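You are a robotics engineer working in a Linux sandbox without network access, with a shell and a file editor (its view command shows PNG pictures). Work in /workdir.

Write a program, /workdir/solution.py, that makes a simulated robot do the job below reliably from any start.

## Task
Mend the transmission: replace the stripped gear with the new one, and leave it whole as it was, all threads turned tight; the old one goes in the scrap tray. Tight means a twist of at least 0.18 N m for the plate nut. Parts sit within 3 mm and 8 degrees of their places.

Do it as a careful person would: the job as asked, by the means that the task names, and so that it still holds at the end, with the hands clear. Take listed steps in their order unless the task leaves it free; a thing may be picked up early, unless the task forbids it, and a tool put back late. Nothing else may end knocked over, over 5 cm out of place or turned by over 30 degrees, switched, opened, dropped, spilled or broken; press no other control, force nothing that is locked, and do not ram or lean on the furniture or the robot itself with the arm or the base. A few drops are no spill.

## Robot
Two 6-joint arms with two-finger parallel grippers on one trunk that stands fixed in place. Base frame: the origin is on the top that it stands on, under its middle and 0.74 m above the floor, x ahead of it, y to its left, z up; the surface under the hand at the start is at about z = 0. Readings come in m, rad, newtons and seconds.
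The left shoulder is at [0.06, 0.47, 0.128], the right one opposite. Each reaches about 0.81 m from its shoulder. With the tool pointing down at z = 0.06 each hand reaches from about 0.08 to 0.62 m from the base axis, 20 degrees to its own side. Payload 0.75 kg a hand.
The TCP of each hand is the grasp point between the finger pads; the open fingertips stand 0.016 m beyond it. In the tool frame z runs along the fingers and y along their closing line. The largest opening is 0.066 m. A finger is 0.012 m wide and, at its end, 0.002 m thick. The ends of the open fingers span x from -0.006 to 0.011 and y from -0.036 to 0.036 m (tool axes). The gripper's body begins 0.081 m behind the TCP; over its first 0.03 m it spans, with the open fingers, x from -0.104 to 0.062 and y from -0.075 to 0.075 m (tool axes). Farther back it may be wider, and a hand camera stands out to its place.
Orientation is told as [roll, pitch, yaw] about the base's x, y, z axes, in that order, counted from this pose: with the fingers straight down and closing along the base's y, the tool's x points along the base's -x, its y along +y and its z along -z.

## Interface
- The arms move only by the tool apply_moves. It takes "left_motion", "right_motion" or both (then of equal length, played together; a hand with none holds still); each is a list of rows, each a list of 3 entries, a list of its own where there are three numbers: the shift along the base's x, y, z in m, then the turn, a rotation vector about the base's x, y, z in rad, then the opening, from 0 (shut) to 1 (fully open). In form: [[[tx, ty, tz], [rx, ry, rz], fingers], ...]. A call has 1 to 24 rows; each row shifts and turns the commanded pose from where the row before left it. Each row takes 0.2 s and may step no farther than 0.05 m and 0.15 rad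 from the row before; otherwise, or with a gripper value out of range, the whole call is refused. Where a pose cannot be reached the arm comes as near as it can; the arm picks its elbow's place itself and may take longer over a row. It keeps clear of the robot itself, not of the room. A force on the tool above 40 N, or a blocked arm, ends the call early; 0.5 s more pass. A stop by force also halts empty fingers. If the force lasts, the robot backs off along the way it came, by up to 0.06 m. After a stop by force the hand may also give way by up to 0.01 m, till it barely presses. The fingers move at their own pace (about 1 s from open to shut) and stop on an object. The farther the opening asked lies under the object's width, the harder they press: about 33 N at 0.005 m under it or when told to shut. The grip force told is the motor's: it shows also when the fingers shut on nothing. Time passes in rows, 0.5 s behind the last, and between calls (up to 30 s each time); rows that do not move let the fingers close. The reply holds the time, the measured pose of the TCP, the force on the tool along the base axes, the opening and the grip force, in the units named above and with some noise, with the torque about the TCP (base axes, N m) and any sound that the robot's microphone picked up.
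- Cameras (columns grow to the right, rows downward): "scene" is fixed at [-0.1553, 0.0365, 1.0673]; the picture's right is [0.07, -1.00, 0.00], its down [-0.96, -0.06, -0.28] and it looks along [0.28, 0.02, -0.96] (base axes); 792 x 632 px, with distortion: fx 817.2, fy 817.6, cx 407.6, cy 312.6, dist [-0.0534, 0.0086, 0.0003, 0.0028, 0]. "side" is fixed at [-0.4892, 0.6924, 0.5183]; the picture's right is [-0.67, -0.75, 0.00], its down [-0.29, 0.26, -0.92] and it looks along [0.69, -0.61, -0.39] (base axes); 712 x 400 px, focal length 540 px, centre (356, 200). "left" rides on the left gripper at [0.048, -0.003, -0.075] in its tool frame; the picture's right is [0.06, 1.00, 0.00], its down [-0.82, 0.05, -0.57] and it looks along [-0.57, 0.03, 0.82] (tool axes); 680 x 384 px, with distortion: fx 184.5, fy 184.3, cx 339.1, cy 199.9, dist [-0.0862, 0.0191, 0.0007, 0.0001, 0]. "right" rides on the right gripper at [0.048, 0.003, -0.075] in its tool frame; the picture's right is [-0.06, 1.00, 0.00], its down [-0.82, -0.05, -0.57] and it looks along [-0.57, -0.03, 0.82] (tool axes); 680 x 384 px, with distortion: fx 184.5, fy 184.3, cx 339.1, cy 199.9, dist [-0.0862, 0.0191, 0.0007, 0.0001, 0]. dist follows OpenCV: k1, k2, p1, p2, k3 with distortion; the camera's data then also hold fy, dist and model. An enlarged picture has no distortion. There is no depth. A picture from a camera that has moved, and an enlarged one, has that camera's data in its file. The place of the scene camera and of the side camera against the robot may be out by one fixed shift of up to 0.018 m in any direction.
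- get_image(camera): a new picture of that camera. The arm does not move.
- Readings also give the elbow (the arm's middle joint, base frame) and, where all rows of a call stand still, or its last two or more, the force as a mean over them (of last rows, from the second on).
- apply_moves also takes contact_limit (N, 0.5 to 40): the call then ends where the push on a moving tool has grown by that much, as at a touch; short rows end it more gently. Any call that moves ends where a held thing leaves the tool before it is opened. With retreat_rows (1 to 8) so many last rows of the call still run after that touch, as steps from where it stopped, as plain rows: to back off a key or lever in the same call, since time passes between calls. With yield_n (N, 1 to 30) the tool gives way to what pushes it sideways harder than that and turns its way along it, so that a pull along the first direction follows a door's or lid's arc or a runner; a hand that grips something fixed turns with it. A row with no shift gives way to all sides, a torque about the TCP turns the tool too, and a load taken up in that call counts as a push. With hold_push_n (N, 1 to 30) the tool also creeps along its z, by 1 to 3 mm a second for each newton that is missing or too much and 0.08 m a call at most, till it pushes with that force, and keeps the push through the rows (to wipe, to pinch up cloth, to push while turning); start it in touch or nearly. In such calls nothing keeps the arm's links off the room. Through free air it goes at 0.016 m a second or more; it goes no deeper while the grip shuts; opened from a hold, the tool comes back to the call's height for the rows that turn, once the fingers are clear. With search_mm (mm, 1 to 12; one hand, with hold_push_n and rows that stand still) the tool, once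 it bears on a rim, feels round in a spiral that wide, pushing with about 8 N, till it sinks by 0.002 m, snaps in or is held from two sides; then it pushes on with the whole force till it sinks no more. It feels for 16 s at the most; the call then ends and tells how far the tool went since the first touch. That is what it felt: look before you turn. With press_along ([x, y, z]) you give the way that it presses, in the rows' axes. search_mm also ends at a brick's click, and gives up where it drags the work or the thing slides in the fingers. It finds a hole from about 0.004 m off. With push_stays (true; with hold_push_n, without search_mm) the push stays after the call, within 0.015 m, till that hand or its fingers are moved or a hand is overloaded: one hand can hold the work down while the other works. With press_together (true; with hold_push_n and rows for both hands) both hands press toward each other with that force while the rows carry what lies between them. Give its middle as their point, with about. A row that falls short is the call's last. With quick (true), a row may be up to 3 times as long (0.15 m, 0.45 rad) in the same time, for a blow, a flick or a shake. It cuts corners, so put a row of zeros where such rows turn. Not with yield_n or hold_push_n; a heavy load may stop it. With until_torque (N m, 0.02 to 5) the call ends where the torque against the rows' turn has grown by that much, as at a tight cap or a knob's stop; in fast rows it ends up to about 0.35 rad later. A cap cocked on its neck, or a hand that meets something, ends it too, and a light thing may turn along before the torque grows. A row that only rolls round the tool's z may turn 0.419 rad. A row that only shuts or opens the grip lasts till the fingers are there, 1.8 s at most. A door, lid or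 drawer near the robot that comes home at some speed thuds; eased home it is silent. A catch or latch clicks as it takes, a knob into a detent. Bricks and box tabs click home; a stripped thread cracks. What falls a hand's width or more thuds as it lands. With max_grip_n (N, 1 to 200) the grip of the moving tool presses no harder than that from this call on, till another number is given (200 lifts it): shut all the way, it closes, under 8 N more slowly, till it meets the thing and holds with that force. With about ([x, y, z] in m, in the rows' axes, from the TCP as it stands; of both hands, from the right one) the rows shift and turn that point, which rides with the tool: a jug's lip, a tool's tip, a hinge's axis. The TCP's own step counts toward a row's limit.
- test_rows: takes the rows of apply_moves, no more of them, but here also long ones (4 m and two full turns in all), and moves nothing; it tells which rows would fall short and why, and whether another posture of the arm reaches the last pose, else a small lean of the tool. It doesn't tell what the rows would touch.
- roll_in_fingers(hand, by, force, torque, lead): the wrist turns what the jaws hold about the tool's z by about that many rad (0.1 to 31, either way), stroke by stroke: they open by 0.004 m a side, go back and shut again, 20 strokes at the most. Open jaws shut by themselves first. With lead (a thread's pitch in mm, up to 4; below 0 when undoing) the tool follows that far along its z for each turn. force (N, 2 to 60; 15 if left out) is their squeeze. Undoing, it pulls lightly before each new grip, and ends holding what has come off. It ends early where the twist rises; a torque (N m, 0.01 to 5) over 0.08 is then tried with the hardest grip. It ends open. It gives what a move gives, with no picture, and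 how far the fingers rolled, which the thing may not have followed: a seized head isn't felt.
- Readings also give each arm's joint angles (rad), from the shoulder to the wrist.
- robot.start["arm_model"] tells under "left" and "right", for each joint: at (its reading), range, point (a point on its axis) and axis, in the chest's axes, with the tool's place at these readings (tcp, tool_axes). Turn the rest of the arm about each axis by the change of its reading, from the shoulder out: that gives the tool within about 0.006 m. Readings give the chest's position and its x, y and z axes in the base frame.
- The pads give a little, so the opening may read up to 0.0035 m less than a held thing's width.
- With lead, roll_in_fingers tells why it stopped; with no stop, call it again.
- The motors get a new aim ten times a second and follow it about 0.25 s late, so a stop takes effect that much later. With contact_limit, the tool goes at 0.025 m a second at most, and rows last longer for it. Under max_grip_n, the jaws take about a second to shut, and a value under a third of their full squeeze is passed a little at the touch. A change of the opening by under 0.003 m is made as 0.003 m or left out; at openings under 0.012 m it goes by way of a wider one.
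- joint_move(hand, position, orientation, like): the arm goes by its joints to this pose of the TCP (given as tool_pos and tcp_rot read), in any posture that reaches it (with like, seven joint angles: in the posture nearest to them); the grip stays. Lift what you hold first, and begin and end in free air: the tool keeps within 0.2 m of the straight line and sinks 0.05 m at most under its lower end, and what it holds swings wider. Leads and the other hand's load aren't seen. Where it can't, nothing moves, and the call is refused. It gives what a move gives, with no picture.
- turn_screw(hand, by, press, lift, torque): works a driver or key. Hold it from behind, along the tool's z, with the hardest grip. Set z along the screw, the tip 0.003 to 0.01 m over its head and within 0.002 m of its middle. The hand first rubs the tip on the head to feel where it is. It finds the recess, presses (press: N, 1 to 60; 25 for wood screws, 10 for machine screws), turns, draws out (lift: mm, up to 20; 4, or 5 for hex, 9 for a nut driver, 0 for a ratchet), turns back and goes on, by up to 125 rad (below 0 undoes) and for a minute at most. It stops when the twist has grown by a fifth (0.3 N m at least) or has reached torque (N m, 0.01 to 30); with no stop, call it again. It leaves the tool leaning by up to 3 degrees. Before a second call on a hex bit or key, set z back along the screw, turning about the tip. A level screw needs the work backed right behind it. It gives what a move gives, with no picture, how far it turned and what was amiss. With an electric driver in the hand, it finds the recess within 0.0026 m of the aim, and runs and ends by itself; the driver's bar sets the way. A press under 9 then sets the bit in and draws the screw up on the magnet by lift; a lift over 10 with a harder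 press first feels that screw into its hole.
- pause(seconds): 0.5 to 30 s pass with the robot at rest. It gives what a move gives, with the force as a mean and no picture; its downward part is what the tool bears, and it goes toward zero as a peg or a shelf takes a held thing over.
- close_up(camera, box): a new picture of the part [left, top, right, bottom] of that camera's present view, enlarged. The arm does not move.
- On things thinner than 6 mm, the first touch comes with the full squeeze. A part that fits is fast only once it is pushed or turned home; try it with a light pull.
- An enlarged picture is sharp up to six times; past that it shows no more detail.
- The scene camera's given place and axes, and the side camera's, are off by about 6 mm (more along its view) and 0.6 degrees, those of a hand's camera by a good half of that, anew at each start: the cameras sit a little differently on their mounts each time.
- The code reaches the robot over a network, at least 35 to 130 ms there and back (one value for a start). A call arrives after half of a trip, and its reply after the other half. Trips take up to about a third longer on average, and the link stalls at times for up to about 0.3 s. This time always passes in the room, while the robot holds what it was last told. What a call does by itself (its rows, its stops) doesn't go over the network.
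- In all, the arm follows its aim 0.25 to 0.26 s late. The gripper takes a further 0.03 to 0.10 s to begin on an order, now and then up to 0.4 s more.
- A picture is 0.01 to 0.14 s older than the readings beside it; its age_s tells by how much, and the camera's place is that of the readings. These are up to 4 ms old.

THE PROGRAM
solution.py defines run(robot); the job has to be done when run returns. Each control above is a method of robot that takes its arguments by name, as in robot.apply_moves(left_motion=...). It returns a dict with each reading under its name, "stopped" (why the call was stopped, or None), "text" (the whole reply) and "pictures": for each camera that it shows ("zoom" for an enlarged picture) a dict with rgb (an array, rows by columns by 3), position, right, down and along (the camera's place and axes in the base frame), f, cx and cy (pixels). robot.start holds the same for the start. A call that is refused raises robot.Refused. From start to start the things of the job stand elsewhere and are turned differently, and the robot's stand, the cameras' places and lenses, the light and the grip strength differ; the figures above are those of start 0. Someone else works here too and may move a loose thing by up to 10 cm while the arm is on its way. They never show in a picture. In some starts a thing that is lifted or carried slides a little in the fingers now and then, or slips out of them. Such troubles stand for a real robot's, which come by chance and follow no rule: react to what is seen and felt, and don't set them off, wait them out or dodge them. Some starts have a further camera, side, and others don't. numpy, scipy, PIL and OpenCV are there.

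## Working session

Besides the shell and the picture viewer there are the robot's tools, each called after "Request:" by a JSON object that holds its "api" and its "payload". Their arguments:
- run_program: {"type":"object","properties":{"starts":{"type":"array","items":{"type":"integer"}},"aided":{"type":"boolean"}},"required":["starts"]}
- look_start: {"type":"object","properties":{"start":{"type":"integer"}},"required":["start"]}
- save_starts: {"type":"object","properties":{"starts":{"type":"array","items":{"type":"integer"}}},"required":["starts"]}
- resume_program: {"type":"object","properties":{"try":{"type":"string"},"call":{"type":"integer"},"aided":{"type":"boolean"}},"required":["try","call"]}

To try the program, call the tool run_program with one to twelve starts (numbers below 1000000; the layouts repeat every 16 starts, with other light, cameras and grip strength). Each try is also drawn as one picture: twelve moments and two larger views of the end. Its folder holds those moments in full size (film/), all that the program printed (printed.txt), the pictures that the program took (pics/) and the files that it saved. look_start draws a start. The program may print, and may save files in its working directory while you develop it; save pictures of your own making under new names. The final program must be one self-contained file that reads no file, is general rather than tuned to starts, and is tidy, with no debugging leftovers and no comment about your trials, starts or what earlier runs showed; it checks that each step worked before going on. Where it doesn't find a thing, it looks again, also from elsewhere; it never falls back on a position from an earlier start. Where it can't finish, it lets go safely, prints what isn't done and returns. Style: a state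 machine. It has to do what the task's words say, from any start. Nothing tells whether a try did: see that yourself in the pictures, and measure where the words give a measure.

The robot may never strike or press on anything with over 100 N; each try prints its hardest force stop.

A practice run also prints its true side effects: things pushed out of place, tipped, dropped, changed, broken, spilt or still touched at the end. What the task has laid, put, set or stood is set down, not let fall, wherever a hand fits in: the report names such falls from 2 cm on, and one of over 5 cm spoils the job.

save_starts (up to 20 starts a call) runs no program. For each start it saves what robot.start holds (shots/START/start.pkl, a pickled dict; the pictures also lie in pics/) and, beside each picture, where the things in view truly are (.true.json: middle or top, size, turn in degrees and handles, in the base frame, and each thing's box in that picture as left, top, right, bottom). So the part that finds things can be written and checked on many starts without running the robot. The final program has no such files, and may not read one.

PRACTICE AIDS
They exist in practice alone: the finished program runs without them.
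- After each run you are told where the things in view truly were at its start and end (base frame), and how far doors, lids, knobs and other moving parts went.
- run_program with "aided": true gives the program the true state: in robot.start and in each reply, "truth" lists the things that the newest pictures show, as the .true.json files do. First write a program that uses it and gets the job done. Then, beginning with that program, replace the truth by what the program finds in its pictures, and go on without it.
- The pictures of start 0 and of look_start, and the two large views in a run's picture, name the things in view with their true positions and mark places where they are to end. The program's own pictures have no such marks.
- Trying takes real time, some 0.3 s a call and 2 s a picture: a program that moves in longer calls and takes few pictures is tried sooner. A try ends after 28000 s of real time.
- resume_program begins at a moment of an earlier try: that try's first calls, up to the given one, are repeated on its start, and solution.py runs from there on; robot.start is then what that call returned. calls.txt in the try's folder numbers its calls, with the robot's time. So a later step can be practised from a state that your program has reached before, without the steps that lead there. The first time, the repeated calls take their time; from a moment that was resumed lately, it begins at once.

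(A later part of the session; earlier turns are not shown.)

View /workdir/runs/036_start169/film.png

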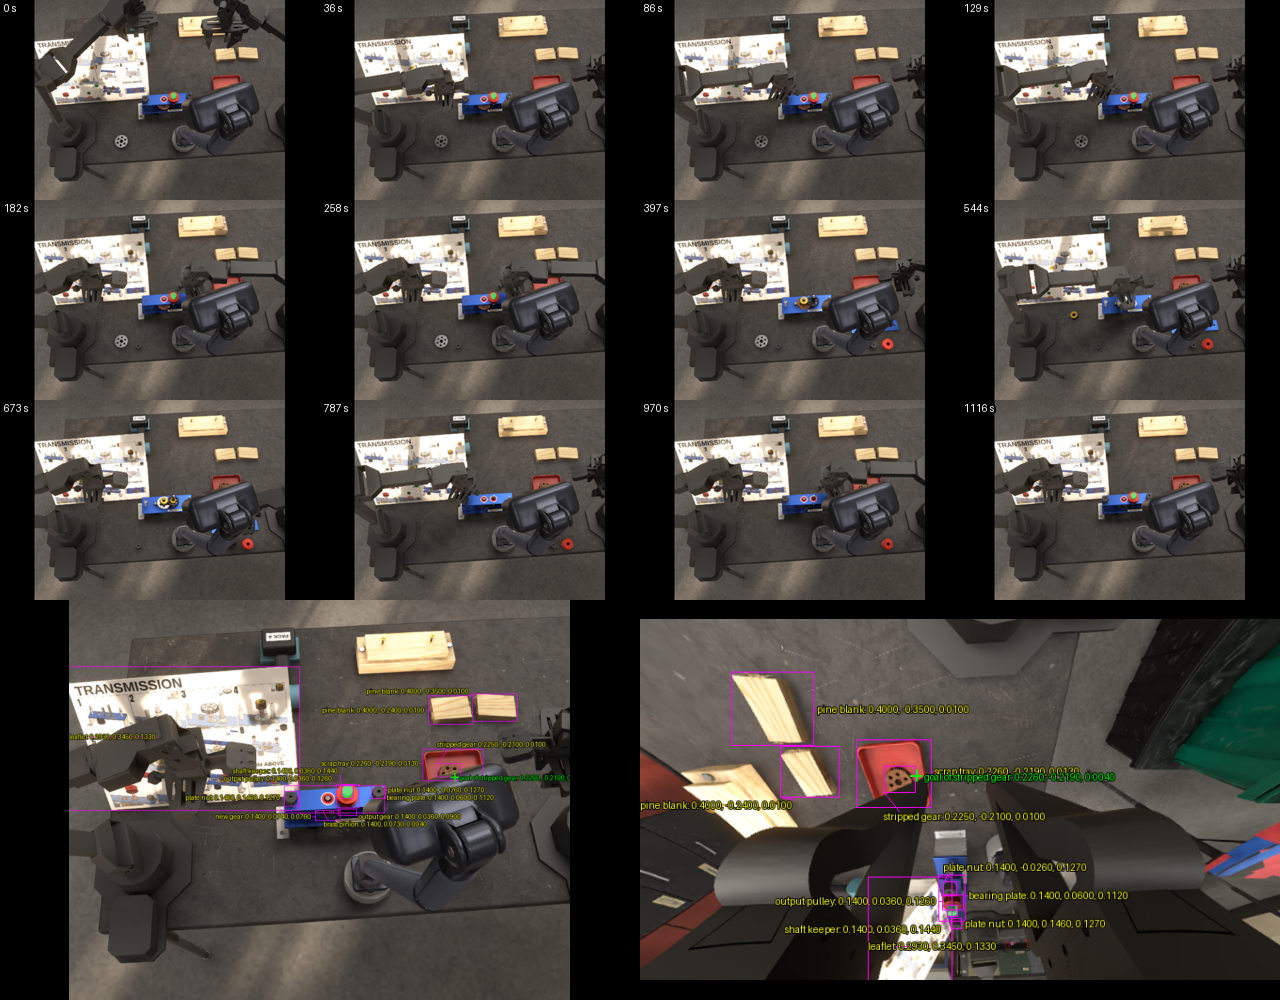

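```bash
cd /workdir && cat src/a_vision.py
```

```text
from dataclasses import dataclass
from itertools import product

import cv2
import numpy as np
from scipy.spatial.transform import Rotation

MM, DEG = 1e-3, np.pi / 180
EX, EY, EZ = np.eye(3)


# --------------------------------------------------------------------------- poses

def frame(p=(0, 0, 0), R=np.eye(3)):
    T = np.eye(4)
    T[:3, :3], T[:3, 3] = R, p
    return T


def rot(w):
    return Rotation.from_rotvec(w).as_matrix()


def rotvec(R):
    return Rotation.from_matrix(R[:3, :3]).as_rotvec()


def upright(p, yaw=0.0):
    return frame(p, rot(yaw * EZ))


def yaw_of(T):
    return np.arctan2(T[1, 0], T[0, 0])


def inv(T):
    return frame(-T[:3, :3].T @ T[:3, 3], T[:3, :3].T)


def apply(T, points):
    return np.asarray(points, float) @ T[:3, :3].T + T[:3, 3]


def nudge(T, x):
    """T turned by x[:3] and shifted by x[3:] in its own axes."""
    return T @ frame(x[3:], rot(x[:3]))


def between(A, B):
    """The nudge that takes A to B."""
    D = inv(A) @ B
    return np.r_[rotvec(D), D[:3, 3]]


def shifted(T, d):
    return frame(T[:3, 3] + d, T[:3, :3])


def adjoint(T):
    """Maps a small nudge of the frame T into the axes and origin that T is given in."""
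    R = T[:3, :3]
    return np.block([[R, np.zeros((3, 3))], [np.cross(T[:3, 3], R.T).T, R]])


def wrap(a, period=2 * np.pi):
    return (a + period / 2) % period - period / 2


def spread(turn, shift):
    """A pose covariance from standard deviations in degrees and millimetres."""
    return np.diag(np.r_[np.ones(3) * turn * DEG, np.ones(3) * shift * MM] ** 2)


# --------------------------------------------------------------------------- pictures

BLUE, RED, GREEN, YELLOW, LIGHT, DARK, ANY = range(7)


def channels(rgb):
    """How blue, red, green, yellow, light and dark each pixel is; glare counts toward green and yellow."""
    r, g, b = np.moveaxis(np.maximum(rgb, 0), -1, 0)
    total = r + g + b + 30
    light = np.log(total) / 3
    return np.stack([1.5 * (b - r) / total, 1.5 * (r - np.maximum(g, b)) / total,
                     3 * (g - np.maximum(r, b)) / total + light, 2.5 * (np.minimum(r, g) - b) / total + light,
                     light, -light], -1)


class View:
    """A picture with its camera. Points are given in the camera's axes."""

    def __init__(self, picture):
        self.rgb = picture["rgb"].astype(np.float32)
        self.size = np.array(self.rgb.shape[1::-1])
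        u, _, vt = np.linalg.svd(np.array([picture[k] for k in ("right", "down", "along")]).T)
        self.told = frame(picture["position"], u @ vt)
        self.pose = self.told
        self.f = np.array([picture["f"], picture.get("fy", picture["f"])])
        self.centre = np.array([picture["cx"], picture["cy"]]) - 0.5
        self.dist = picture.get("dist")
        self.covered = np.zeros(self.rgb.shape[:2], np.uint8)

    def project(self, Q):
        xy = Q[..., :2] / np.maximum(Q[..., 2:], 1e-3)
        if self.dist is not None:
            k1, k2, p1, p2, k3 = self.dist
            x, y = xy[..., 0], xy[..., 1]
            r2 = x * x + y * y
            bent = np.minimum(r2, 9.0)
            xy = xy * (1 + bent * (k1 + bent * (k2 + bent * k3)))[..., None] + np.stack(
                [2 * p1 * x * y + p2 * (r2 + 2 * x * x), p1 * (r2 + 2 * y * y) + 2 * p2 * x * y], -1)
        return xy * self.f + self.centre

    def pixel(self, points):
        return self.project(apply(inv(self.pose), points))

    def sample(self, uv, image=None, how=cv2.INTER_CUBIC):
        uv = uv.astype(np.float32)
        return cv2.remap(self.rgb if image is None else image, uv[..., 0], uv[..., 1], how,
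                         borderMode=cv2.BORDER_REPLICATE)

    def shows(self, uv, margin=3):
        inside = ((uv > margin) & (uv < self.size - 1 - margin)).all(-1)
        u, v = np.moveaxis(uv.clip(0, self.size - 1).round().astype(int), -1, 0)
        return inside & (self.covered[v, u] == 0)

    def on_level(self, centre, n, step):
        """The picture laid flat round a point, n pixels to each side, and where it shows anything."""
        s = np.arange(-n, n + 1) * step
        Q = apply(inv(self.pose), centre + np.stack(np.broadcast_arrays(s, s[:, None], 0), -1))
        uv = self.project(Q)
        fine = self.f[0] * step / np.linalg.norm(Q[n, n])
        smooth = cv2.GaussianBlur(self.rgb, (0, 0), max(0.5 * fine, 0.3))
        return self.sample(uv, smooth, cv2.INTER_LINEAR), self.shows(uv) & (Q[..., 2] > 0.02)

    def box_round(self, points, grow=0):
        """The part of the picture that holds these points; None if they lie outside."""
        uv = self.pixel(points)
        low, high = np.maximum(uv.min(0) - grow, 0), np.minimum(uv.max(0) + grow, self.size)
        return [int(x) for x in (*low, *high)] if (high - low).min() > 12 else None

    def cover(self, Q, grow=3):
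        """Marks the hull of these points as hidden."""
        Q = Q[Q[:, 2] > 0.005]
        if len(Q):
            hull = cv2.convexHull(self.project(Q).clip(-2e4, 2e4).astype(np.int32))
            cv2.fillConvexPoly(self.covered, hull, 1)
            cv2.polylines(self.covered, [hull], True, 1, 2 * grow + 1)


# --------------------------------------------------------------------------- edge models
# An edge model has a row for each point on an edge: the point, the edge's direction, a
# direction toward the edge's inner side, and the channel that is higher on that side.

ALIKE = 25  # so many points on the edges tell as much as one independent pixel


def line(a, b, inward, channel, n):
    a, b = np.array(a, float), np.array(b, float)
    t = (np.arange(n)[:, None] + 0.5) / n
    return np.c_[a + t * (b - a), np.tile(np.r_[(b - a) / np.linalg.norm(b - a), inward, channel], (n, 1))]


def circle(centre, r, channel, n=32, side=1, arc=(0, 2 * np.pi)):
    a = arc[0] + (np.arange(n) + 0.5) / n * (arc[1] - arc[0])
    out = np.c_[np.cos(a), np.sin(a), 0 * a]
    return np.c_[centre + r * out, np.cross(EZ, out), -side * out, np.full(n, channel)]


def polygon(corners, channel, n, side=1):
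    """The outline of a level polygon whose corners run anticlockwise."""
    sides = np.roll(corners, -1, 0) - corners
    t = 0.12 + 0.76 * (np.arange(n)[:, None] + 0.5) / n
    points = (corners[:, None] + t * sides[:, None]).reshape(-1, 3)
    along = np.repeat(sides / np.linalg.norm(sides, axis=1, keepdims=True), n, 0)
    return np.c_[points, along, side * np.cross(EZ, along), np.full(len(points), channel)]


def ring(centre, r, n, phase=0.0):
    a = phase + np.arange(n) * 2 * np.pi / n
    return centre + np.c_[r * np.cos(a), r * np.sin(a), 0 * a]


def moved(T, edges):
    R = T[:3, :3].T
    return np.c_[apply(T, edges[:, :3]), edges[:, 3:6] @ R, edges[:, 6:9] @ R, edges[:, 9]]


def unhidden(edges, eye, posts=(), boxes=()):
    """The edges not hidden by upright cylinders (x, y, r, foot, top) or boxes (low, high)."""
    P = edges[:, :3]
    d = eye - P + 1e-9
    hidden = np.zeros(len(P), bool)
    for x, y, r, foot, top in posts:
        t0, t1 = ((foot - P[:, 2]) / d[:, 2]).clip(0.002), (top - P[:, 2]) / d[:, 2]
        q = P[:, :2] - [x, y]
        t = (-(q * d[:, :2]).sum(1) / (d[:, :2] ** 2).sum(1)).clip(t0, np.maximum(t0, t1))
        hidden |= (t1 > t0) & (np.linalg.norm(q + t[:, None] * d[:, :2], axis=1) < r)
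    for low, high in boxes:
        a, b = (low - P) / d, (high - P) / d
        hidden |= np.maximum(np.minimum(a, b).max(1), 0.003) < np.maximum(a, b).min(1)
    return edges[~hidden]


def in_picture(view, pose, edges):
    """Pixels of the edge points, with their directions and outward normals in the picture."""
    Q = moved(pose, edges)
    uv = view.project(Q[:, :3])
    along = view.project(Q[:, :3] + 1e-4 * Q[:, 3:6]) - uv
    along /= np.linalg.norm(along, axis=1, keepdims=True) + 1e-12
    normal = np.c_[-along[:, 1], along[:, 0]]
    inward = view.project(Q[:, :3] + 1e-4 * Q[:, 6:9]) - uv
    return uv, along, -normal * np.sign((normal * inward).sum(1) + 1e-12)[:, None]


def find_edges(view, uv, along, normal, channel, reach):
    """For each point, how far along its normal the picture shows that kind of edge (or NaN)."""
    s = np.arange(-np.ceil(reach) - 2, np.ceil(reach) + 2.01, 0.5)
    across = uv[:, None] + s[None, :, None] * normal[:, None]
    profile = sum(view.sample(across + k * along[:, None]) for k in (-1, 0, 1)) / 3
    slope = np.linalg.norm(profile[:, 2:] - profile[:, :-2], axis=2)[:, 2:-2]
    level = channels(profile)
    step = level[:, :-6] - level[:, 6:]
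    step = np.concatenate([step, np.abs(step).max(-1, keepdims=True)], -1)
    step = np.take_along_axis(step, channel[:, None, None], 2)[..., 0]
    s = s[3:-3]
    peak = np.zeros(slope.shape, bool)
    peak[:, 1:-1] = (slope[:, 1:-1] >= slope[:, :-2]) & (slope[:, 1:-1] > slope[:, 2:])
    score = np.where(peak & (step > 0.02), np.sqrt(step.clip(0, 0.25) * slope), 0)
    score = score * np.exp(-0.5 * (s / reach) ** 2)
    i, k = np.arange(len(uv)), score.argmax(1).clip(1, len(s) - 2)
    a, b, c = slope[i, k - 1], slope[i, k], slope[i, k + 1]
    return np.where(score[i, k] > 0, s[k] + 0.25 * (a - c) / np.minimum(a - 2 * b + c, -1e-6), np.nan)


class Fit:
    """A model's pose in a camera's axes, refined on the picture's edges from a first guess.

    model(eye) gives the edges that show from the point eye. The prior is a pose and its
    covariance. Afterwards share tells what part of the edges was found where it should be.
    """

    def __init__(self, view, model, prior, cov, guess=None, reaches=(6, 4, 3, 2, 2)):
        self.view, self.prior, self.pose = view, prior, prior if guess is None else guess
        self.share, self.count, self.info = 0.0, 0, np.zeros((6, 6))
        self.stiffness = stiffness = np.linalg.inv(cov)
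        for reach in reaches:
            edges = model(inv(self.pose)[:3, 3])
            uv, along, normal = in_picture(view, self.pose, edges)
            seen = view.shows(uv)
            self.edges = edges = edges[seen]
            if len(edges) < 8:
                self.share, self.count = 0.0, 0
                break
            offset = find_edges(view, uv[seen], along[seen], normal[seen], edges[:, 9].astype(int), reach)
            ok = ~np.isnan(offset)
            P, n = edges[ok, :3], normal[seen][ok]
            target = uv[seen][ok] + offset[ok, None] * n
            for _ in range(3):
                Q = apply(self.pose, P)
                miss = ((view.project(Q) - target) * n).sum(1)
                g = np.c_[n * view.f, -(n * view.f * Q[:, :2]).sum(1) / Q[:, 2]] / Q[:, 2:] @ self.pose[:3, :3]
                J = np.c_[np.cross(P, g), g]
                weight = (1 + (miss / (0.35 * reach)) ** 2) ** -2
                self.info = J.T @ (weight[:, None] * J)
                pull = J.T @ (weight * miss) + stiffness @ between(prior, self.pose)
                self.pose = nudge(self.pose, -np.linalg.solve(self.info + stiffness, pull))
            self.good = np.zeros(len(edges), bool)
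            self.good[ok] = np.abs(miss) < 0.35 * reaches[-1]
            self.count = int(self.good.sum())
            self.share = self.count / len(edges)
        off = between(prior, self.pose)
        self.strain = off @ stiffness @ off
        self.merit = self.count - 0.5 * len(self.edges) - self.strain

    def cautious(self):
        """The step from the prior and its covariance, given that the points on one edge err together."""
        cov = np.linalg.inv(self.info / ALIKE + self.stiffness)
        return cov @ (self.info + self.stiffness) @ between(self.prior, self.pose) / ALIKE, cov


def rough_pose(view, model, prior, cov, rng):
    """A pose drawn from a wide prior and narrowed down until the model's contrasts show."""
    maps = channels(cv2.GaussianBlur(view.rgb, (0, 0), 1.0))
    mean, shape = np.zeros(6), cov
    for _ in range(12):
        pose = nudge(prior, mean)
        edges = model(inv(pose)[:3, 3])
        edges = edges[edges[:, 9] != ANY]
        if len(edges) < 8:
            break
        edges = edges[::max(1, len(edges) // 160)]
        normal, channel = in_picture(view, pose, edges)[2], edges[:, 9].astype(int)
        x = rng.multivariate_normal(mean, shape, 400, method="cholesky")
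        points = np.einsum("kij,nj->kni", rot(x[:, :3]), edges[:, :3]) + x[:, None, 3:]
        uv = view.project(apply(prior, points))
        gap = np.clip(0.6 * np.median(((uv - uv.mean(0)) * normal).sum(-1).std(0)), 1.5, 12)
        inner, outer = (maps[p[..., 1], p[..., 0], channel] for p in (
            (uv + k * gap * normal).clip(0, view.size - 1).round().astype(int) for k in (-1, 1)))
        score = ((inner - outer).clip(-0.05, 0.25) * view.shows(uv)).sum(1)
        best = x[np.argsort(-score)[:30]]
        mean, shape = best.mean(0), 0.75 * np.cov(best.T) + 0.25 * shape
    return nudge(prior, mean)


def search_fit(view, model, prior, cov, enough, tries=6, **options):
    """The best of several fits: from the prior itself, then from rough searches round it."""
    rng = np.random.default_rng(0)
    best = Fit(view, model, prior, cov, **options)
    for _ in range(tries):
        if best.share >= enough:
            break
        fit = Fit(view, model, prior, cov, rough_pose(view, model, prior, cov, rng), **options)
        if fit.merit > best.merit:
            best = fit
    return best


def sweep(view, edges, centre, half, step, turns, count):
    """The likeliest poses of a flat edge model within half of a centre on its level, best first."""
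    level = edges[:, 2].mean() * EZ
    pad, n = int(np.hypot(*edges[:, :2].T).max() / step) + 2, int(half / step)
    rgb, shown = view.on_level(centre + level, n + pad, step)
    down, across = np.gradient(channels(cv2.GaussianBlur(rgb, (0, 0), 1.0)), axis=(0, 1))
    slope = (across + 1j * down).astype(np.complex64) * shown[..., None]
    slope /= np.abs(slope) + 0.012
    fields = [*np.moveaxis(slope, -1, 0).copy(), 0.75 * slope[..., LIGHT] ** 2 + 0.25 * slope[..., BLUE] ** 2]
    scores = np.zeros((len(turns), 2 * n + 1, 2 * n + 1), np.float32)
    for score, turn in zip(scores, turns):
        for row in moved(upright([0, 0, 0], turn), edges):
            (u, v), channel = (row[:2] / step).round().astype(int) + pad, int(row[9])
            facing = complex(row[6], -row[7]) ** (2 if channel == ANY else 1)
            score += (fields[channel][v:v + 2 * n + 1, u:u + 2 * n + 1] * facing).real
    best, poses = scores.max(0), []
    for _ in range(count):
        v, u = np.unravel_index(best.argmax(), best.shape)
        poses.append(upright(centre + step * np.array([u - n, v - n, 0]), turns[scores[:, v, u].argmax()]))
        cv2.circle(best, (int(u), int(v)), max(pad // 3, 2), -1e9, -1)
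    return poses


def polish(view, model, pose, half, turn):
    """The pose within half and turn of this one, on its level, at which a model's top face matches best."""
    edges = model(apply(inv(pose), view.pose[:3, 3]))
    if len(edges) < 8:
        return pose
    top = edges[edges[:, 2] > edges[:, 2].max() - 0.002]
    step = min(1.5 * DEG, 0.0008 / np.hypot(*top[:, :2].T).max())
    turns = yaw_of(pose) + step * np.arange(-int(turn / step), int(turn / step) + 1)
    return sweep(view, top, pose[:3, 3], half, 0.0004, turns, 1)[0]
```

```bash
cd /workdir && cat src/b_arm.py
```

```text
# --------------------------------------------------------------------------- arms

TOOL_DOWN = np.diag([-1.0, 1, -1])
JOINTS = [0, 1, 3, 4, 5, 6]
FULL_OPENING = 0.066
TOUCH, SIDE_TOUCH = 9.0, 19.0                            # more force than friction alone shows
PASSING = np.radians([0.1, 0.15, 0.15, 0.3, 0.3, 0.3])   # joint errors that change with posture and load

# A soft joint needs its aim to lead it: to bear the arm's weight (sag) and to overcome its friction
# (slack). Both have a fixed part and a part that grows with each metre of lever.
SAG = np.radians([[0, 0.5, 0.1, 0, 0, 0], [0, 3.1, 2, 0, 0, 0]])
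SLACK = np.radians([[0.14, 0.3, 0.42, 0.14, 0.22, 0.16], [0, 1, 0, 0, 0, 0]])
STIFFNESS = np.array([480.0, 480, 480, 80, 80, 80])      # N m per rad of lead


class Trouble(Exception):
    """A step did not go as it should."""


def tool(p, yaw):
    return frame(p, rot(yaw * EZ) @ TOOL_DOWN)


def heading(T):
    return yaw_of(T[:3, :3] @ TOOL_DOWN)


class Arm:
    """One arm, steered joint by joint so that its friction can be led.

    Its poses are true ones: the readings corrected by steady and by passing joint offsets and
    by a shift of the base, which a Kalman filter learns from the hand camera's pictures.
    """

    def __init__(self, robot, side):
        self.robot, self.side, self.reply = robot, side, robot.start
        model, chest = robot.start["arm_model"][side], np.array(robot.start["chest position"])
        self.zero, self.limits, self.points, axes = (
            np.array(model[key])[JOINTS] for key in ("at", "range", "point", "axis"))
        self.points = self.points + chest
        self.axes = axes / np.linalg.norm(axes, axis=1, keepdims=True)
        self.home = frame(model["tcp"] + chest, Rotation.from_matrix(np.transpose(model["tool_axes"])).as_matrix())
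        self.passing, self.steady, self.base = np.zeros(6), np.zeros(6), np.eye(4)
        self.cov = np.diag(np.r_[PASSING, np.radians([1.2, 1, 1, 3, 3, 3, 2]), 10 * MM, 10 * MM, 1.5 * MM] ** 2)
        self.drift, self.friction = np.zeros(6), np.ones(6)
        self.opening, self.q = FULL_OPENING, self.zero
        self.take_reply(robot.start)
        self.command, self.adrift = self.reading(), True

    def __getitem__(self, name):
        return self.reply[f"{self.side}_{name}"]

    def reading(self):
        return frame(self["tool_pos"], Rotation.from_euler("xyz", self["tcp_rot"]).as_matrix() @ TOOL_DOWN)

    def take_reply(self, reply):
        self.reply, before = reply, self.q
        q = np.array(self["joint angles"])[JOINTS]
        T, J = self.chain(q)
        J = J[3:]
        self.q = q + J.T @ np.linalg.solve(J @ J.T + 0.09 * np.eye(3), between(T, self.reading())[3:])
        kept = np.exp(-np.linalg.norm(self.q - before) / 0.8 - 0.02)
        self.passing = kept * self.passing
        self.cov[:6] *= kept
        self.cov[:, :6] *= kept
        self.cov[:6, :6] += np.diag((1 - kept ** 2) * PASSING ** 2)

    # ----- kinematics

    def chain(self, q):
        """The tool's pose at these joint angles, and the Jacobian in the tool's axes."""
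        G, axes, points = np.eye(4), [], []
        for axis, point, R in zip(self.axes, self.points, rot(self.axes * (q - self.zero)[:, None])):
            axes.append(G[:3, :3] @ axis)
            points.append(apply(G, point))
            G = G @ frame(point - R @ point, R)
        T = G @ self.home
        return T, np.c_[axes @ T[:3, :3], np.cross(axes, T[:3, 3] - points) @ T[:3, :3]].T

    @property
    def offsets(self):
        return self.steady + self.passing

    def pose_at(self, q):
        return self.base @ self.chain(q + self.offsets)[0]

    @property
    def pose(self):
        return self.pose_at(self.q)

    def solve(self, T, q=None):
        """The joint angles for a true pose, nearest to q or else with the elbow up; None if out of reach."""
        goal, fresh = inv(self.base) @ T, q is None
        if fresh:
            ahead, aim = self.home[:2, 3] - self.points[0, :2], goal[:2, 3] - self.points[0, :2]
            swing = wrap(np.arctan2(*aim[::-1]) - np.arctan2(*ahead[::-1])) * self.axes[0, 2]
            q = np.array([self.zero[0] + swing, 0.3, 1.6, 0, 1.25, 0]) - self.offsets
            q[5] += wrap(heading(goal) - heading(self.chain(q + self.offsets)[0])) * np.sign(self.axes[5, 2])
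        for _ in range(25):
            now, J = self.chain(q + self.offsets)
            miss = between(now, goal)
            if np.abs(miss).max() < 1e-6:
                if fresh:
                    q[5] = wrap(q[5])
                room = np.minimum(q - self.limits[:, 0], self.limits[:, 1] - q)
                return q if room.min() > 0.04 and room[2] > 0.12 else None
            step = np.linalg.solve(J.T @ J + 1e-7 * np.eye(6), J.T @ miss)
            q = q + step * min(1, 0.3 / np.abs(step).max())
        return None

    def reaches(self, T):
        """Whether the arm gets to this pose with its elbow bent and its wrist not wound up."""
        q = self.solve(T)
        return q is not None and q[2] > 40 * DEG and abs(q[5]) < 160 * DEG

    # ----- calibration

    def sensitivity(self):
        """How the tool's true pose changes with the filter's state."""
        T, J = self.chain(self.q + self.offsets)
        return np.c_[J, J, adjoint(inv(T))[:, 2:]]

    def learn(self, H, spread_before, change, spread_after):
        """Takes in a measurement that moved a quantity H @ state and narrowed its spread."""
        gain = self.cov @ H.T @ np.linalg.inv(spread_before)
        x = gain @ change
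        self.passing, self.steady = self.passing + x[:6], self.steady + x[6:12]
        self.base = nudge(self.base, np.r_[0, 0, x[12:]])
        self.cov = self.cov - gain @ (spread_before - spread_after) @ gain.T

    def doubt(self):
        """Opens the filter to new pictures again."""
        self.cov[6:12, 6:12] += np.diag(PASSING ** 2)

    # ----- motion

    def row(self, T):
        """The row that takes the commanded pose to T, in the four decimals that the robot takes."""
        shift, turn = T[:3, 3] - self.command[:3, 3], rotvec(T[:3, :3] @ self.command[:3, :3].T)
        return [shift.round(4).tolist(), turn.round(4).tolist(), float(self.opening / FULL_OPENING)]

    def allowed(self, goal):
        """Whether the robot would go straight to this pose, rather than stop short to keep clear of itself."""
        q = self.solve(goal)
        if q is None:
            return False
        row = self.row(self.chain(self.aims(q))[0])
        return "fall short" not in self.robot.test_rows(**{f"{self.side}_motion": [row]})["text"]

    def play(self, joint_rows, openings=None, **options):
        """Sends these joint aims as rows; tells whether they all ran."""
        rows = []
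        for q, self.opening in zip(joint_rows, openings or [self.opening] * len(joint_rows)):
            rows.append(self.row(self.chain(q)[0]))
            self.command = frame(self.command[:3, 3] + rows[-1][0], rot(rows[-1][1]) @ self.command[:3, :3])
        if any(np.linalg.norm(shift) > 0.049 or np.linalg.norm(turn) > 0.147 for shift, turn, _ in rows):
            options["quick"] = True
        while rows:
            self.take_reply(self.robot.apply_moves(**{f"{self.side}_motion": rows[:24]}, **options))
            rows = rows[24:]
            if self.reply["stopped"] or "out of reach" in self.reply["text"]:
                # The arm holds on where it is, and the lead that bears its weight is only roughly known.
                self.command, self.adrift = self.chain(self.rest)[0], True
                return False
        return True

    def resync(self):
        """Makes sure of the commanded pose after a call that ended early. For free air only."""
        self.drift = np.zeros(6)
        T = self.chain(self.rest)[0]
        angles = Rotation.from_matrix(T[:3, :3] @ TOOL_DOWN).as_euler("xyz")
        self.take_reply(self.robot.joint_move(hand=self.side, position=T[:3, 3].tolist(),
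                                              orientation=angles.tolist(), like=list(self["joint angles"])))
        self.command, self.adrift = T, False

    def path(self, goal, pace, level):
        """Joint angles along the way to a pose, pace metres apart: straight, but rising and falling with level(xy)."""
        end = self.solve(goal)
        if end is None:
            raise Trouble(f"the {self.side} arm cannot reach {goal[:3, 3].round(3)}")
        start, roll = self.pose, np.r_[np.zeros(5), end[5] - self.q[5]]
        x = between(start, self.pose_at(end - roll))
        n = int(max(np.linalg.norm(x[3:]) / pace, np.linalg.norm(x[:3]) / 0.1, abs(roll[5]) / 0.3)) + 1
        q, way = self.q, [self.q]
        for t in np.arange(1, n + 1) / n:
            pose = nudge(start, t * x)
            pose[2, 3] += level(pose[:2, 3]) - (1 - t) * level(start[:2, 3]) - t * level(goal[:2, 3])
            q = self.solve(pose, q)
            if q is None:
                q = self.q + t * (end - roll - self.q)
            way.append(q + t * roll)
        return np.array(way)

    def lever(self, q):
        """How fast each joint lifts the tool."""
        T, J = self.chain(q + self.offsets)
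        return J[3:].T @ T[2, :3]

    def aims(self, q, direction=0, push=0.0):
        """The aims that bring joints moving in this direction to q, and press down there with so many newtons."""
        lever = self.lever(q)
        slack = self.friction * (SLACK[0] + SLACK[1] * np.abs(lever))
        return q + self.drift + SAG[0] + SAG[1] * lever + slack * direction - push * lever / STIFFNESS

    @property
    def rest(self):
        return self.aims(self.q)

    @property
    def pushed(self):
        """The upward force on the tool."""
        return self["contact_force"][2]

    @property
    def touches(self):
        return abs(self.pushed) > TOUCH or np.hypot(*self["contact_force"][:2]) > SIDE_TOUCH

    def move(self, goal, pace=0.035, free=True, push=0.0, level=lambda xy: 0):
        """Goes to a pose. In free air the joints' lead is learnt; push adds a downward force."""
        way = self.path(goal, pace, level)
        J = self.chain(way[-1] + self.offsets)[1]
        lever = np.maximum(np.linalg.norm(J[3:], axis=0), 0.05)
        travel = np.ptp(way, axis=0) * lever
        far = travel.max() > 0.03
        moving = travel > np.array([0.9, 0.9, 0.9, 0, 0, 0.3]) * MM
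        if not far:
            # Stiff joints with little to do stay as they are; the wrist makes up for them.
            weighted = J / np.array([DEG, DEG, DEG, 0.3 * MM, 0.3 * MM, MM])[:, None]
            change = np.where(moving, 0, way[0] - way[-1])
            change[moving] = -np.linalg.lstsq(weighted[:, moving], weighted @ change, rcond=None)[0]
            way = way + np.linspace(0, 1, len(way))[:, None] * change
            moving &= np.abs(way[-1] - way[0]) * lever > 0.15 * MM
        direction = np.sign(np.diff(way, axis=0)) * moving
        if not self.play(list(map(self.aims, way[1:], direction, np.linspace(0, push, len(way))[1:]))):
            raise Trouble(f"the {self.side} arm was stopped: {self.reply['stopped'] or 'out of reach'}")
        if free and not self.touches:
            short = ((way[-1] - self.q) * moving).clip(-0.02, 0.02)
            self.drift = (self.drift + 0.5 * short).clip(-1.5 * DEG, 1.5 * DEG)
            if not far:
                self.friction = (self.friction + 0.15 * short * direction[-1] / SLACK.sum(0)).clip(0.6, 1.6)

    def miss(self, goal):
        """How far the tool is from a pose: sideways, in height and in angle."""
        T = self.pose
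        d = T[:3, 3] - goal[:3, 3]
        return np.hypot(*d[:2]), abs(d[2]), np.linalg.norm(between(goal, T)[:3])

    def settle(self, goal, sideways=0.7 * MM, height=1.5 * MM, angle=0.8 * DEG, tries=6):
        """Corrects the pose until it is this near the goal or the tool touches something."""
        for _ in range(tries):
            if np.all(np.less(self.miss(goal), (sideways, height, angle))) or self.touches:
                break
            self.move(goal)

    def lower_until_touch(self):
        while self.pushed < TOUCH and self.pose[2, 3] > 0.018:
            self.move(shifted(self.pose, -0.006 * EZ), free=False)

    def twist(self, angle, push=0.0, step=0.4, **options):
        """Turns the tool about its own axis, anticlockwise from above; tells whether it got all the way."""
        rest = self.aims(self.q, push=push)
        turns = np.linspace(0, angle, int(abs(angle) / step) + 2)[1:] * np.sign(self.axes[5, 2])
        return self.play([rest + turn * np.eye(6)[5] for turn in turns], **options)

    def lifts(self):
        """Pulls lightly; tells whether the held part comes up."""
        before = self.pose
        self.move(shifted(before, 0.005 * EZ), 0.003, free=False)
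        return self.pose[2, 3] - before[2, 3] > 0.003

    def press(self, force):
        """Presses down harder and harder, until something snaps in or the push reads this much."""
        q = self.q
        for push in range(12, 80, 6):
            if not self.play([self.aims(q, push=push)] * 2) or "snap" in self.reply["text"] or self.pushed > force:
                break
        self.play([self.aims(q)] * 3)

    def torque_up(self, torque):
        """Turns clockwise in small steps until the twist reads this much; tells whether it about did."""
        peak = 0.0
        for step in range(20):
            self.twist(-0.085, step=0.045)
            peak = max(peak, self["moment"][2])
            if peak > torque or (step > 5 and peak < 0.3 * torque):
                break
        return peak > 0.8 * torque

    def jiggle(self, push=12.0):
        """Presses down while the wrist circles and rocks, so that a part finds its way past a chamfer."""
        rest = self.aims(self.q, push=push)
        self.play([rest + min(t / 3, 1) * DEG * np.array([0, 0, 0, 1.2 * np.cos(t), 1.2 * np.sin(t), 3 * np.sin(2 * t)])
                   for t in np.arange(1, 15) * 0.9] + [rest])

    def set_fingers(self, opening):
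        """Lets the joints rest, then opens or shuts the fingers."""
        self.play([self.rest] * 4, [self.opening] * 2 + [np.clip(opening, 0, FULL_OPENING)] * 2)
```

```bash
cd /workdir && cat src/c_models.py src/e_bench.py
```

```text
# --------------------------------------------------------------------------- the transmission
# Its frame has the origin on the table under its middle and y along its length. A part's frame
# has the origin in the middle of its foot and x toward a corner of its bore.

MID_SHAFT, OUT_SHAFT, MOTOR, STUD = 0.0137, -0.0244, 0.048, 0.0859
MID_TOP, OUT_HEX, OUT_TOP, STUD_TOP, PLATE_TOP = 0.1198, 0.1355, 0.1455, 0.1279, 0.1165
MODULE = 0.00127


def cog(z, teeth, tip, root, channel, phase=0.0, widths=(0.00066, 0.00138), side=1):
    tooth = np.array([[root, -widths[1], z], [tip, -widths[0], z], [tip, widths[0], z], [root, widths[1], z]])
    turns = rot((phase + np.arange(teeth)[:, None] * 2 * np.pi / teeth) * EZ)
    return polygon(np.einsum("kij,nj->kni", turns, tooth).reshape(-1, 3), channel, 1, side)


def spur(z, teeth, channel, phase=0.0):
    tip = MODULE * (teeth + 2) / 2
    return cog(z, teeth, tip, tip - 0.00275, channel, phase)


def bore(z, channel):
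    return polygon(ring(z * EZ, 0.00756, 6), channel, 5)


def holes(z, pitch, channel):
    return np.vstack([circle(c, 0.004, channel, 10) for c in ring(z * EZ, pitch, 6, 30 * DEG)])


def oblong(x0, x1, y0, y1, z):
    return np.array([[x0, y0, z], [x1, y0, z], [x1, y1, z], [x0, y1, z]])


def drum(r, foot, top, channel):
    """A cylinder: its outline, and the near half of the rim of its top."""
    def edges(eye):
        toward, half = np.arctan2(eye[1], eye[0]), np.arccos(min(1, r / np.hypot(*eye[:2])))
        return np.vstack([circle(top * EZ, r, channel, 28, arc=(toward + half, toward + 2 * np.pi - half)),
                          circle(foot * EZ, r, channel, 24, arc=(toward - 0.9 * half, toward + 0.9 * half)),
                          circle(top * EZ, r, LIGHT, 16, arc=(toward - 0.8 * half, toward + 0.8 * half))])
    return edges


def fixed(*edges):
    edges = np.vstack(edges)
    return lambda eye: edges


KNOB, KNOB_FOOT = (cog(z, 12, 0.013, 0.0114, channel, 0, (0.00094, 0.0023))
                   for z, channel in ((0.0201, ANY), (0.0063, DARK)))
NUT_HOLE = circle(0.0201 * EZ, 0.00326, DARK, 20)
BEARINGS = np.vstack([circle([0, y, 0.0095], r, channel, 28, side) for y in (MID_SHAFT, OUT_SHAFT)
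                      for r, channel, side in ((0.0141, BLUE, -1), (0.0119, RED, 1))])
PLATE = np.vstack([BEARINGS] + [edges for s in (-1, 1) for edges in (
    line([s * 0.0218, -0.098, 0.009], [s * 0.0218, 0.098, 0.009], -s * EX, ANY, 50),
    line([-0.02, s * 0.0999, 0.009], [0.02, s * 0.0999, 0.009], -s * EY, ANY, 20),
    circle([0, s * STUD, 0.009], 0.0033, BLUE, 16, -1))])


def nut_edges(eye):
    near = KNOB_FOOT[:, :2] @ eye[:2] > 0.009 * np.hypot(*eye[:2])
    return np.vstack([KNOB, NUT_HOLE, KNOB_FOOT[near]])


def pulley_edges(eye):
    return np.vstack([drum(0.0213, 0.0002, 0.0181, RED)(eye), bore(0.0181, DARK)])


def spacer_edges(eye):
    return np.vstack([drum(0.0105, 0.0005, 0.0099, YELLOW)(eye), circle(0.0104 * EZ, 0.00815, ANY, 24)])


@dataclass(eq=False)
class Thing:
    name: str
    edges: callable       # its edge model as seen from a point
    face: np.ndarray      # a flat edge model to search for it
    radius: float         # its outline is a rectangle of these half sides, grown by this radius
    height: float
    period: float         # the least turn after which it looks the same; 0 if it is round
    half: tuple = (0, 0)
    doubt: float = 0.4    # mm by which its model may be out in height
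    pose: np.ndarray = None

    def hull(self, grow=0.0):
        """Points on and round the thing."""
        rim = ring(0 * EZ, self.radius + grow, 16, 0.1)
        rim[:, :2] += np.sign(rim[:, :2]) * self.half
        if any(self.half):
            rim = np.vstack([rim * [j, k, 1] for j in (1, 0.3) for k in (1, 0.75, 0.5, 0.25)])
        return np.vstack([rim - grow * EZ, rim + (self.height + grow) * EZ])

    def prism(self, pose):
        return [*pose[:2, 3], yaw_of(pose), *self.half, self.radius, pose[2, 3] + self.height]

    def turns(self, yaw):
        """All the turns at which to look for it, as near to this one as may be."""
        return yaw + np.arange(-self.period / 2, self.period / 2 + 1e-6, 6 * DEG)


@dataclass(eq=False)
class Part(Thing):
    width: float = 0.0    # what the fingers read on it
    tips: float = 0.002   # how high over its foot the fingertips take it
    y: float = 0.0        # where its foot sits in the transmission
    foot: float = 0.0
    clear: float = 0.0    # the top of what it slides over
    entry: float = 0.0    # where the fit gets close
    keyed: bool = False   # it goes on only at certain turns
    side: str = ""        # the arm that handles it, and that hand's heading at the transmission
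    heading: float = 0.0
    swing: tuple = ()     # for a nut, the headings between which the hand can turn it
    place: str = "rig"    # rig, hand, table, tray or lost
    home: bool = True     # on the rig, it is seated and fastened
    jammed: bool = False  # on the rig, it has to come off again
    spot: tuple = None    # its pose and the hand's heading where it is put aside
    shunned: tuple = ()   # headings at which the hand failed to take it where it lies

    @property
    def put_aside(self):
        return self.place == "table" and self.spot and np.hypot(*(self.pose - self.spot[0])[:2, 3]) < 0.02


def gear(name, teeth, pitch, colour, **more):
    radius = MODULE * (teeth + 2) / 2
    edges = fixed(spur(0.0127, teeth, ANY), holes(0.0127, pitch, ANY), bore(0.0127, ANY))
    face = np.vstack([holes(0.0127, pitch, DARK), bore(0.0127, DARK), circle(0.0127 * EZ, radius - MODULE, colour)])
    return Part(name, edges, face, radius, 0.0127, 60 * DEG, keyed=True, **more)


def nut(y, swing, side, heading):
    return Part(f"{side} nut", nut_edges, np.vstack([KNOB, NUT_HOLE, NUT_HOLE]), 0.013, 0.0201, 30 * DEG,
                width=0.0233, tips=0.008, y=y, foot=PLATE_TOP, clear=STUD_TOP, entry=STUD_TOP,
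                side=side, heading=heading, swing=tuple(np.radians(swing)))


def make_parts():
    left, right = dict(side="left", heading=-90 * DEG), dict(side="right", heading=90 * DEG)
    middle, out = dict(y=MID_SHAFT, clear=MID_TOP, entry=MID_TOP), dict(y=OUT_SHAFT, clear=OUT_TOP, entry=OUT_HEX)
    return {part.name: part for part in (
        nut(STUD, (-200, 60), **left), nut(-STUD, (-75, 135), **right),
        Part("keeper", drum(0.011, 0.0005, 0.0142, GREEN), circle(0.015 * EZ, 0.011, GREEN),
             0.011, 0.0152, 0, width=0.0211, tips=0.003, foot=0.1358, **dict(out, entry=OUT_TOP), **right),
        Part("pulley", pulley_edges, np.vstack([circle(0.0181 * EZ, 0.0212, RED), bore(0.0181, DARK)]),
             0.0213, 0.0181, 60 * DEG, width=0.0406, foot=0.117, keyed=True, **out, **right),
        Part("plate", fixed(PLATE), BEARINGS, 0.002, 0.009, 180 * DEG, (0.02, 0.098),
             width=0.0435, foot=0.1075, keyed=True, **dict(out, y=0), **right),
        Part("spacer", spacer_edges, np.vstack([circle(0.01 * EZ, 0.0105, YELLOW), circle(0.01 * EZ, 0.008, DARK)]),
             0.0105, 0.0102, 0, width=0.0198, foot=0.0965, **out, **right),
        gear("output gear", 36, 0.0142, ANY, width=0.0435, foot=0.0838, **out, **right),
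        Part("pinion", fixed(spur(0.0235, 24, LIGHT, 7.5 * DEG), bore(0.0235, ANY)),
             np.vstack([circle(0.0235 * EZ, 0.0152, YELLOW), bore(0.0235, DARK)]),
             0.0165, 0.0235, 60 * DEG, width=0.0285, tips=0.009, foot=0.0828, keyed=True, **middle, **left),
        gear("old gear", 42, 0.0165, RED, width=0.0518, foot=0.0701, **middle, side="right", heading=-60 * DEG),
        gear("new gear", 42, 0.0165, LIGHT, width=0.0518, foot=0.0701, **middle, **left,
             place="lost", home=False))}


def make_tray():
    rim = polygon(oblong(-0.0557, 0.0557, -0.0657, 0.0657, 0.025), RED, 22)
    foot = polygon(oblong(-0.0497, 0.0497, -0.0597, 0.0597, 0.001), RED, 22)

    def outline(eye):
        wall_shows = (np.cross(rim[:, 3:6], rim[:, :3] - foot[:, :3]) * (eye - rim[:, :3])).sum(1) > 0
        return np.where(wall_shows[:, None], foot, rim)
    return Thing("scrap tray", outline, rim, 0.005, 0.025, 180 * DEG, (0.05, 0.06), doubt=4)


FRAME = np.vstack(
    [polygon(oblong(-0.034, -0.0259, -0.0601, 0, 0.0665), BLUE, 10, -1),
     polygon(ring([0, MID_SHAFT, MID_TOP], 0.0054, 6, 90 * DEG), ANY, 4),
     circle([0, OUT_SHAFT, OUT_TOP], 0.003, ANY, 16), circle([0, MOTOR, 0.0825], 0.0026, LIGHT, 12)]
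    + [circle([0, y, 0.0675], 0.01527, BLUE, 28, -1) for y in (MID_SHAFT, OUT_SHAFT)]
    + [edges for s in (-1, 1) for edges in (
        circle([0, s * STUD, STUD_TOP], 0.00202, ANY, 16),
        polygon(ring([0, s * STUD, 0.1068], 0.00706, 6), BLUE, 3, -1),
        line([s * 0.0369, -0.098, 0.0638], [s * 0.0369, 0.098, 0.0638], -s * EX, BLUE, 50),
        line([-0.033, s * 0.1048, 0.0638], [0.033, s * 0.1048, 0.0638], -s * EY, BLUE, 20))])
POSTS = [(0, MID_SHAFT, 0.0073, 0.067, 0.117), (0, OUT_SHAFT, 0.0073, 0.067, 0.133),
         (0, OUT_SHAFT, 0.004, 0.13, 0.1435), (0, OUT_SHAFT, 0.01, 0.067, 0.0838), (0, MOTOR, 0.009, 0.07, 0.082)]
POSTS += [(0, s * STUD, *size) for s in (-1, 1) for size in ((0.007, 0.066, 0.1065), (0.003, 0.1, 0.1265))]


def unhidden_on_rig(edges, eye, parts):
    """The edges, in the transmission's frame, that neither its own posts nor these parts on it hide."""
    posts = [(0, p.y, p.radius + 0.0005, p.foot, p.foot + p.height) for p in parts if p.name != "plate"]
    boxes = [(np.array([-0.0225, -0.1005, p.foot]), np.array([0.0225, 0.1005, PLATE_TOP]))
             for p in parts if p.name == "plate"]
    return unhidden(edges, eye, POSTS + posts, boxes)


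def rig_model(parts):
    """The edge model of the transmission with these parts on it."""
    def edges(eye):
        shown = [unhidden_on_rig(FRAME, eye, parts)]
        for part in parts:
            if part.name in ("plate", "keeper"):
                seat = upright([0, part.y, part.foot])
                others = [other for other in parts if other is not part]
                shown.append(unhidden_on_rig(moved(seat, part.edges(eye - seat[:3, 3])), eye, others))
        return np.vstack(shown)
    return edges


def make_rig(parts):
    """The whole transmission, which is found by the blue plate with its red bearing."""
    face = np.vstack([polygon(oblong(-0.022, 0.022, -0.1, 0.1, PLATE_TOP), BLUE, 14),
                      moved(upright([0, 0, 0.1075]), BEARINGS[:len(BEARINGS) // 2])])
    return Thing("transmission", rig_model(parts), face, 0.002, 0.067, 360 * DEG, (0.035, 0.103))


# --------------------------------------------------------------------------- the bench
# Obstacles are upright prisms: x, y, yaw, the two half sides of a rectangle, a radius round it, top.

CELL, CELLS = 0.005, 90
TRUNK = [0, 0, 0, 0, 0, 0.055, 1]
TRAY_FLOOR = 0.004
ANY_WAY, LEANS = np.arange(-120, 121, 10) * DEG, np.radians([0, 15, 28, 40, -15, -28])


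def gaps(points, prisms):
    """The least distance from each set of points to these prisms."""
    x, y, yaw, a, b, radius, top = np.transpose(prisms)
    d = (points[..., :1] - x + 1j * (points[..., 1:2] - y)) * np.exp(-1j * yaw)
    u, v = np.abs(d.real) - a, np.abs(d.imag) - b
    side = np.hypot(u.clip(0), v.clip(0)) + np.maximum(u, v).clip(None, 0) - radius
    return np.maximum(side, points[..., 2:] - top).min((-1, -2))


def grip_pose(part, pose, facing, above=0.0, lean=0.0):
    """The tool's pose at a part, or so far back from it; a lean tilts the gripper's body the way that it faces."""
    tips = tool(pose[:3, 3] + (part.tips + 0.003 * max(lean, -3 * lean)) * EZ, facing)
    return tips @ frame(0.006 * lean * EX, rot(lean * EY)) @ frame(-(TIP + above) * EZ)


def wide_enough(part):
    return min(part.width + 0.016, FULL_OPENING)


class Bench:
    """What is known of the workplace, and where there is room in it."""

    def __init__(self, hands):
        self.parts, self.tray = make_parts(), make_tray()
        self.rig = make_rig(self.fitted)
        self.bare = np.zeros((2 * CELLS + 1,) * 2, bool)
        self.blocked = [TRUNK] + [[*hand.points[0, :2], 0, 0, 0, radius, top]
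                                  for hand in hands for radius, top in ((0.11, 0.04), (0.085, 1))]

    @property
    def fitted(self):
        return [part for part in self.parts.values() if part.place == "rig"]

    def seat(self, part, foot=None):
        """The part's pose in the transmission, or at this height over its seat."""
        return self.rig.pose @ upright([0, part.y, foot or part.foot], 0 if part.name == "plate" else 90 * DEG)

    def heading(self, part):
        return yaw_of(self.rig.pose) + part.heading

    def note_bare(self, view):
        """Marks where this picture shows nothing but the bench top."""
        rgb, shown = view.on_level(np.zeros(3), CELLS, CELL)
        if shown.any():
            odd = channels(rgb)[..., :DARK] - np.median(channels(rgb[shown])[:, :DARK], 0)
            self.bare |= shown & (np.abs(odd).max(-1) < 0.18)

    def obstacles(self, part):
        """All that is in the way of a hand that takes or lays this part."""
        rig, tray = self.rig.pose, self.tray.pose
        prisms = self.blocked + [self.rig.prism(rig), [*rig[:2, 3], yaw_of(rig), 0.03, 0.128, 0, 0.01]]
        prisms += [[*apply(rig, [x, y, 0])[:2], 0, 0, 0, radius + 0.003, top] for x, y, radius, _, top in POSTS]
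        prisms += [other.prism(self.seat(other)) for other in self.fitted]
        prisms += [other.prism(other.pose) for other in self.parts.values()
                   if other.place == "table" and other is not part]
        if part.name != "old gear":
            return prisms + [self.tray.prism(tray)]
        a, b = np.add(self.tray.half, 0.002)
        return prisms + [[*apply(tray, [x, y, 0])[:2], yaw_of(tray), a - abs(x), b - abs(y), 0.003, self.tray.height]
                         for x, y in ((a, 0), (-a, 0), (0, b), (0, -b))]

    def risk(self, points, prisms):
        """Grows as these points come near obstacles, leave the bare top or go beyond the transmission."""
        u, v = np.moveaxis((points[..., :2] / CELL).round().astype(int).clip(-CELLS, CELLS) + CELLS, -1, 0)
        beyond = (points[..., 0].max(-1) - self.rig.pose[0, 3] - 0.08).clip(0)
        gap = gaps(points, prisms)
        return (60 * (0.025 - gap).clip(0)) ** 2 + 8 * (gap < 0.001) + 0.3 * (~self.bare[v, u]).mean(-1) + 4 * beyond

    def roomiest(self, hand, part, places, turns, leans, prisms, cost=0.0):
        """For each lean, the place and heading with most room for the open gripper; the best of them first."""
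        ways = []
        for lean in leans:
            choices = []
            for facing in hand.facing + np.array(turns):
                shape = apply(grip_pose(part, np.eye(4), facing, 0, lean), gripper_points(wide_enough(part)))
                risks = cost + self.risk(places[:, None] + shape, prisms) + 0.2 * abs(facing - hand.facing)
                choices += [(risk + 5 * abs(lean) ** 0.5, facing, *place) for risk, place in zip(risks, places)]
            for risk, facing, *place in sorted(choices)[:300]:
                if hand.reaches(grip_pose(part, upright(place), facing, 0, lean)):
                    ways.append((risk, upright(place), facing, lean))
                    break
        if not ways:
            raise Trouble(f"the {hand.side} arm reaches no place for the {part.name}")
        return [way[1:] for way in sorted(ways, key=lambda way: way[0])]

    def ways_to_grip(self, hand, part):
        turns = [turn for turn in ANY_WAY if all(abs(wrap(hand.facing + turn - h)) > 25 * DEG for h in part.shunned)]
        if part.name == "plate":
            turns = [wrap(yaw_of(part.pose) + part.heading - hand.facing)]
        return self.roomiest(hand, part, part.pose[None, :3, 3], turns or ANY_WAY, LEANS, self.obstacles(part))

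    def spot_in_tray(self, hand, part):
        places = apply(self.tray.pose, [[x, y, TRAY_FLOOR] for x in (-0.008, 0, 0.008) for y in (-0.008, 0, 0.008)])
        prisms = self.obstacles(part)
        cost = self.risk(places[:, None] + part.hull(), prisms)
        return self.roomiest(hand, part, places, ANY_WAY, [0], prisms, cost)[0][:2]

    def spot_on_table(self, hand, part, lean=0.0):
        """A place on this hand's side where the part can be laid and taken up again.

        What comes off before the plate goes to the back, so that nothing has to be carried over it.
        """
        waiting = [other for other in self.parts.values() if other.spot and other is not part]
        prisms = self.obstacles(part) + [other.prism(other.spot[0]) for other in waiting]
        x, y = np.meshgrid(np.arange(max(part.radius, 0.02) - 0.045, 0.2, 0.01), np.arange(0.12, 0.36, 0.01))
        places = np.c_[x.ravel(), hand.outward * y.ravel(), 0 * x.ravel()]
        liked = [0.06 - 0.07 * np.sign(part.foot - self.parts["plate"].foot), hand.outward * 0.22, 0]
        cost = self.risk(places[:, None] + part.hull(), prisms) + 2 * np.linalg.norm(places - liked, axis=1)
        cost += (60 * (0.195 - np.hypot(*(places - hand.points[0])[:, :2].T)).clip(0)) ** 2
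        for other in waiting:
            fingers = apply(grip_pose(other, *other.spot), finger_points(wide_enough(other)))
            cost += (60 * (0.02 - gaps(fingers - places[:, None], [part.prism(np.eye(4))])).clip(0)) ** 2
        turns = [0] if part.name == "plate" else np.radians([0, 45, -45, -hand.outward * 90])
        return self.roomiest(hand, part, places, turns, [lean], prisms, cost)[0][:2]
```

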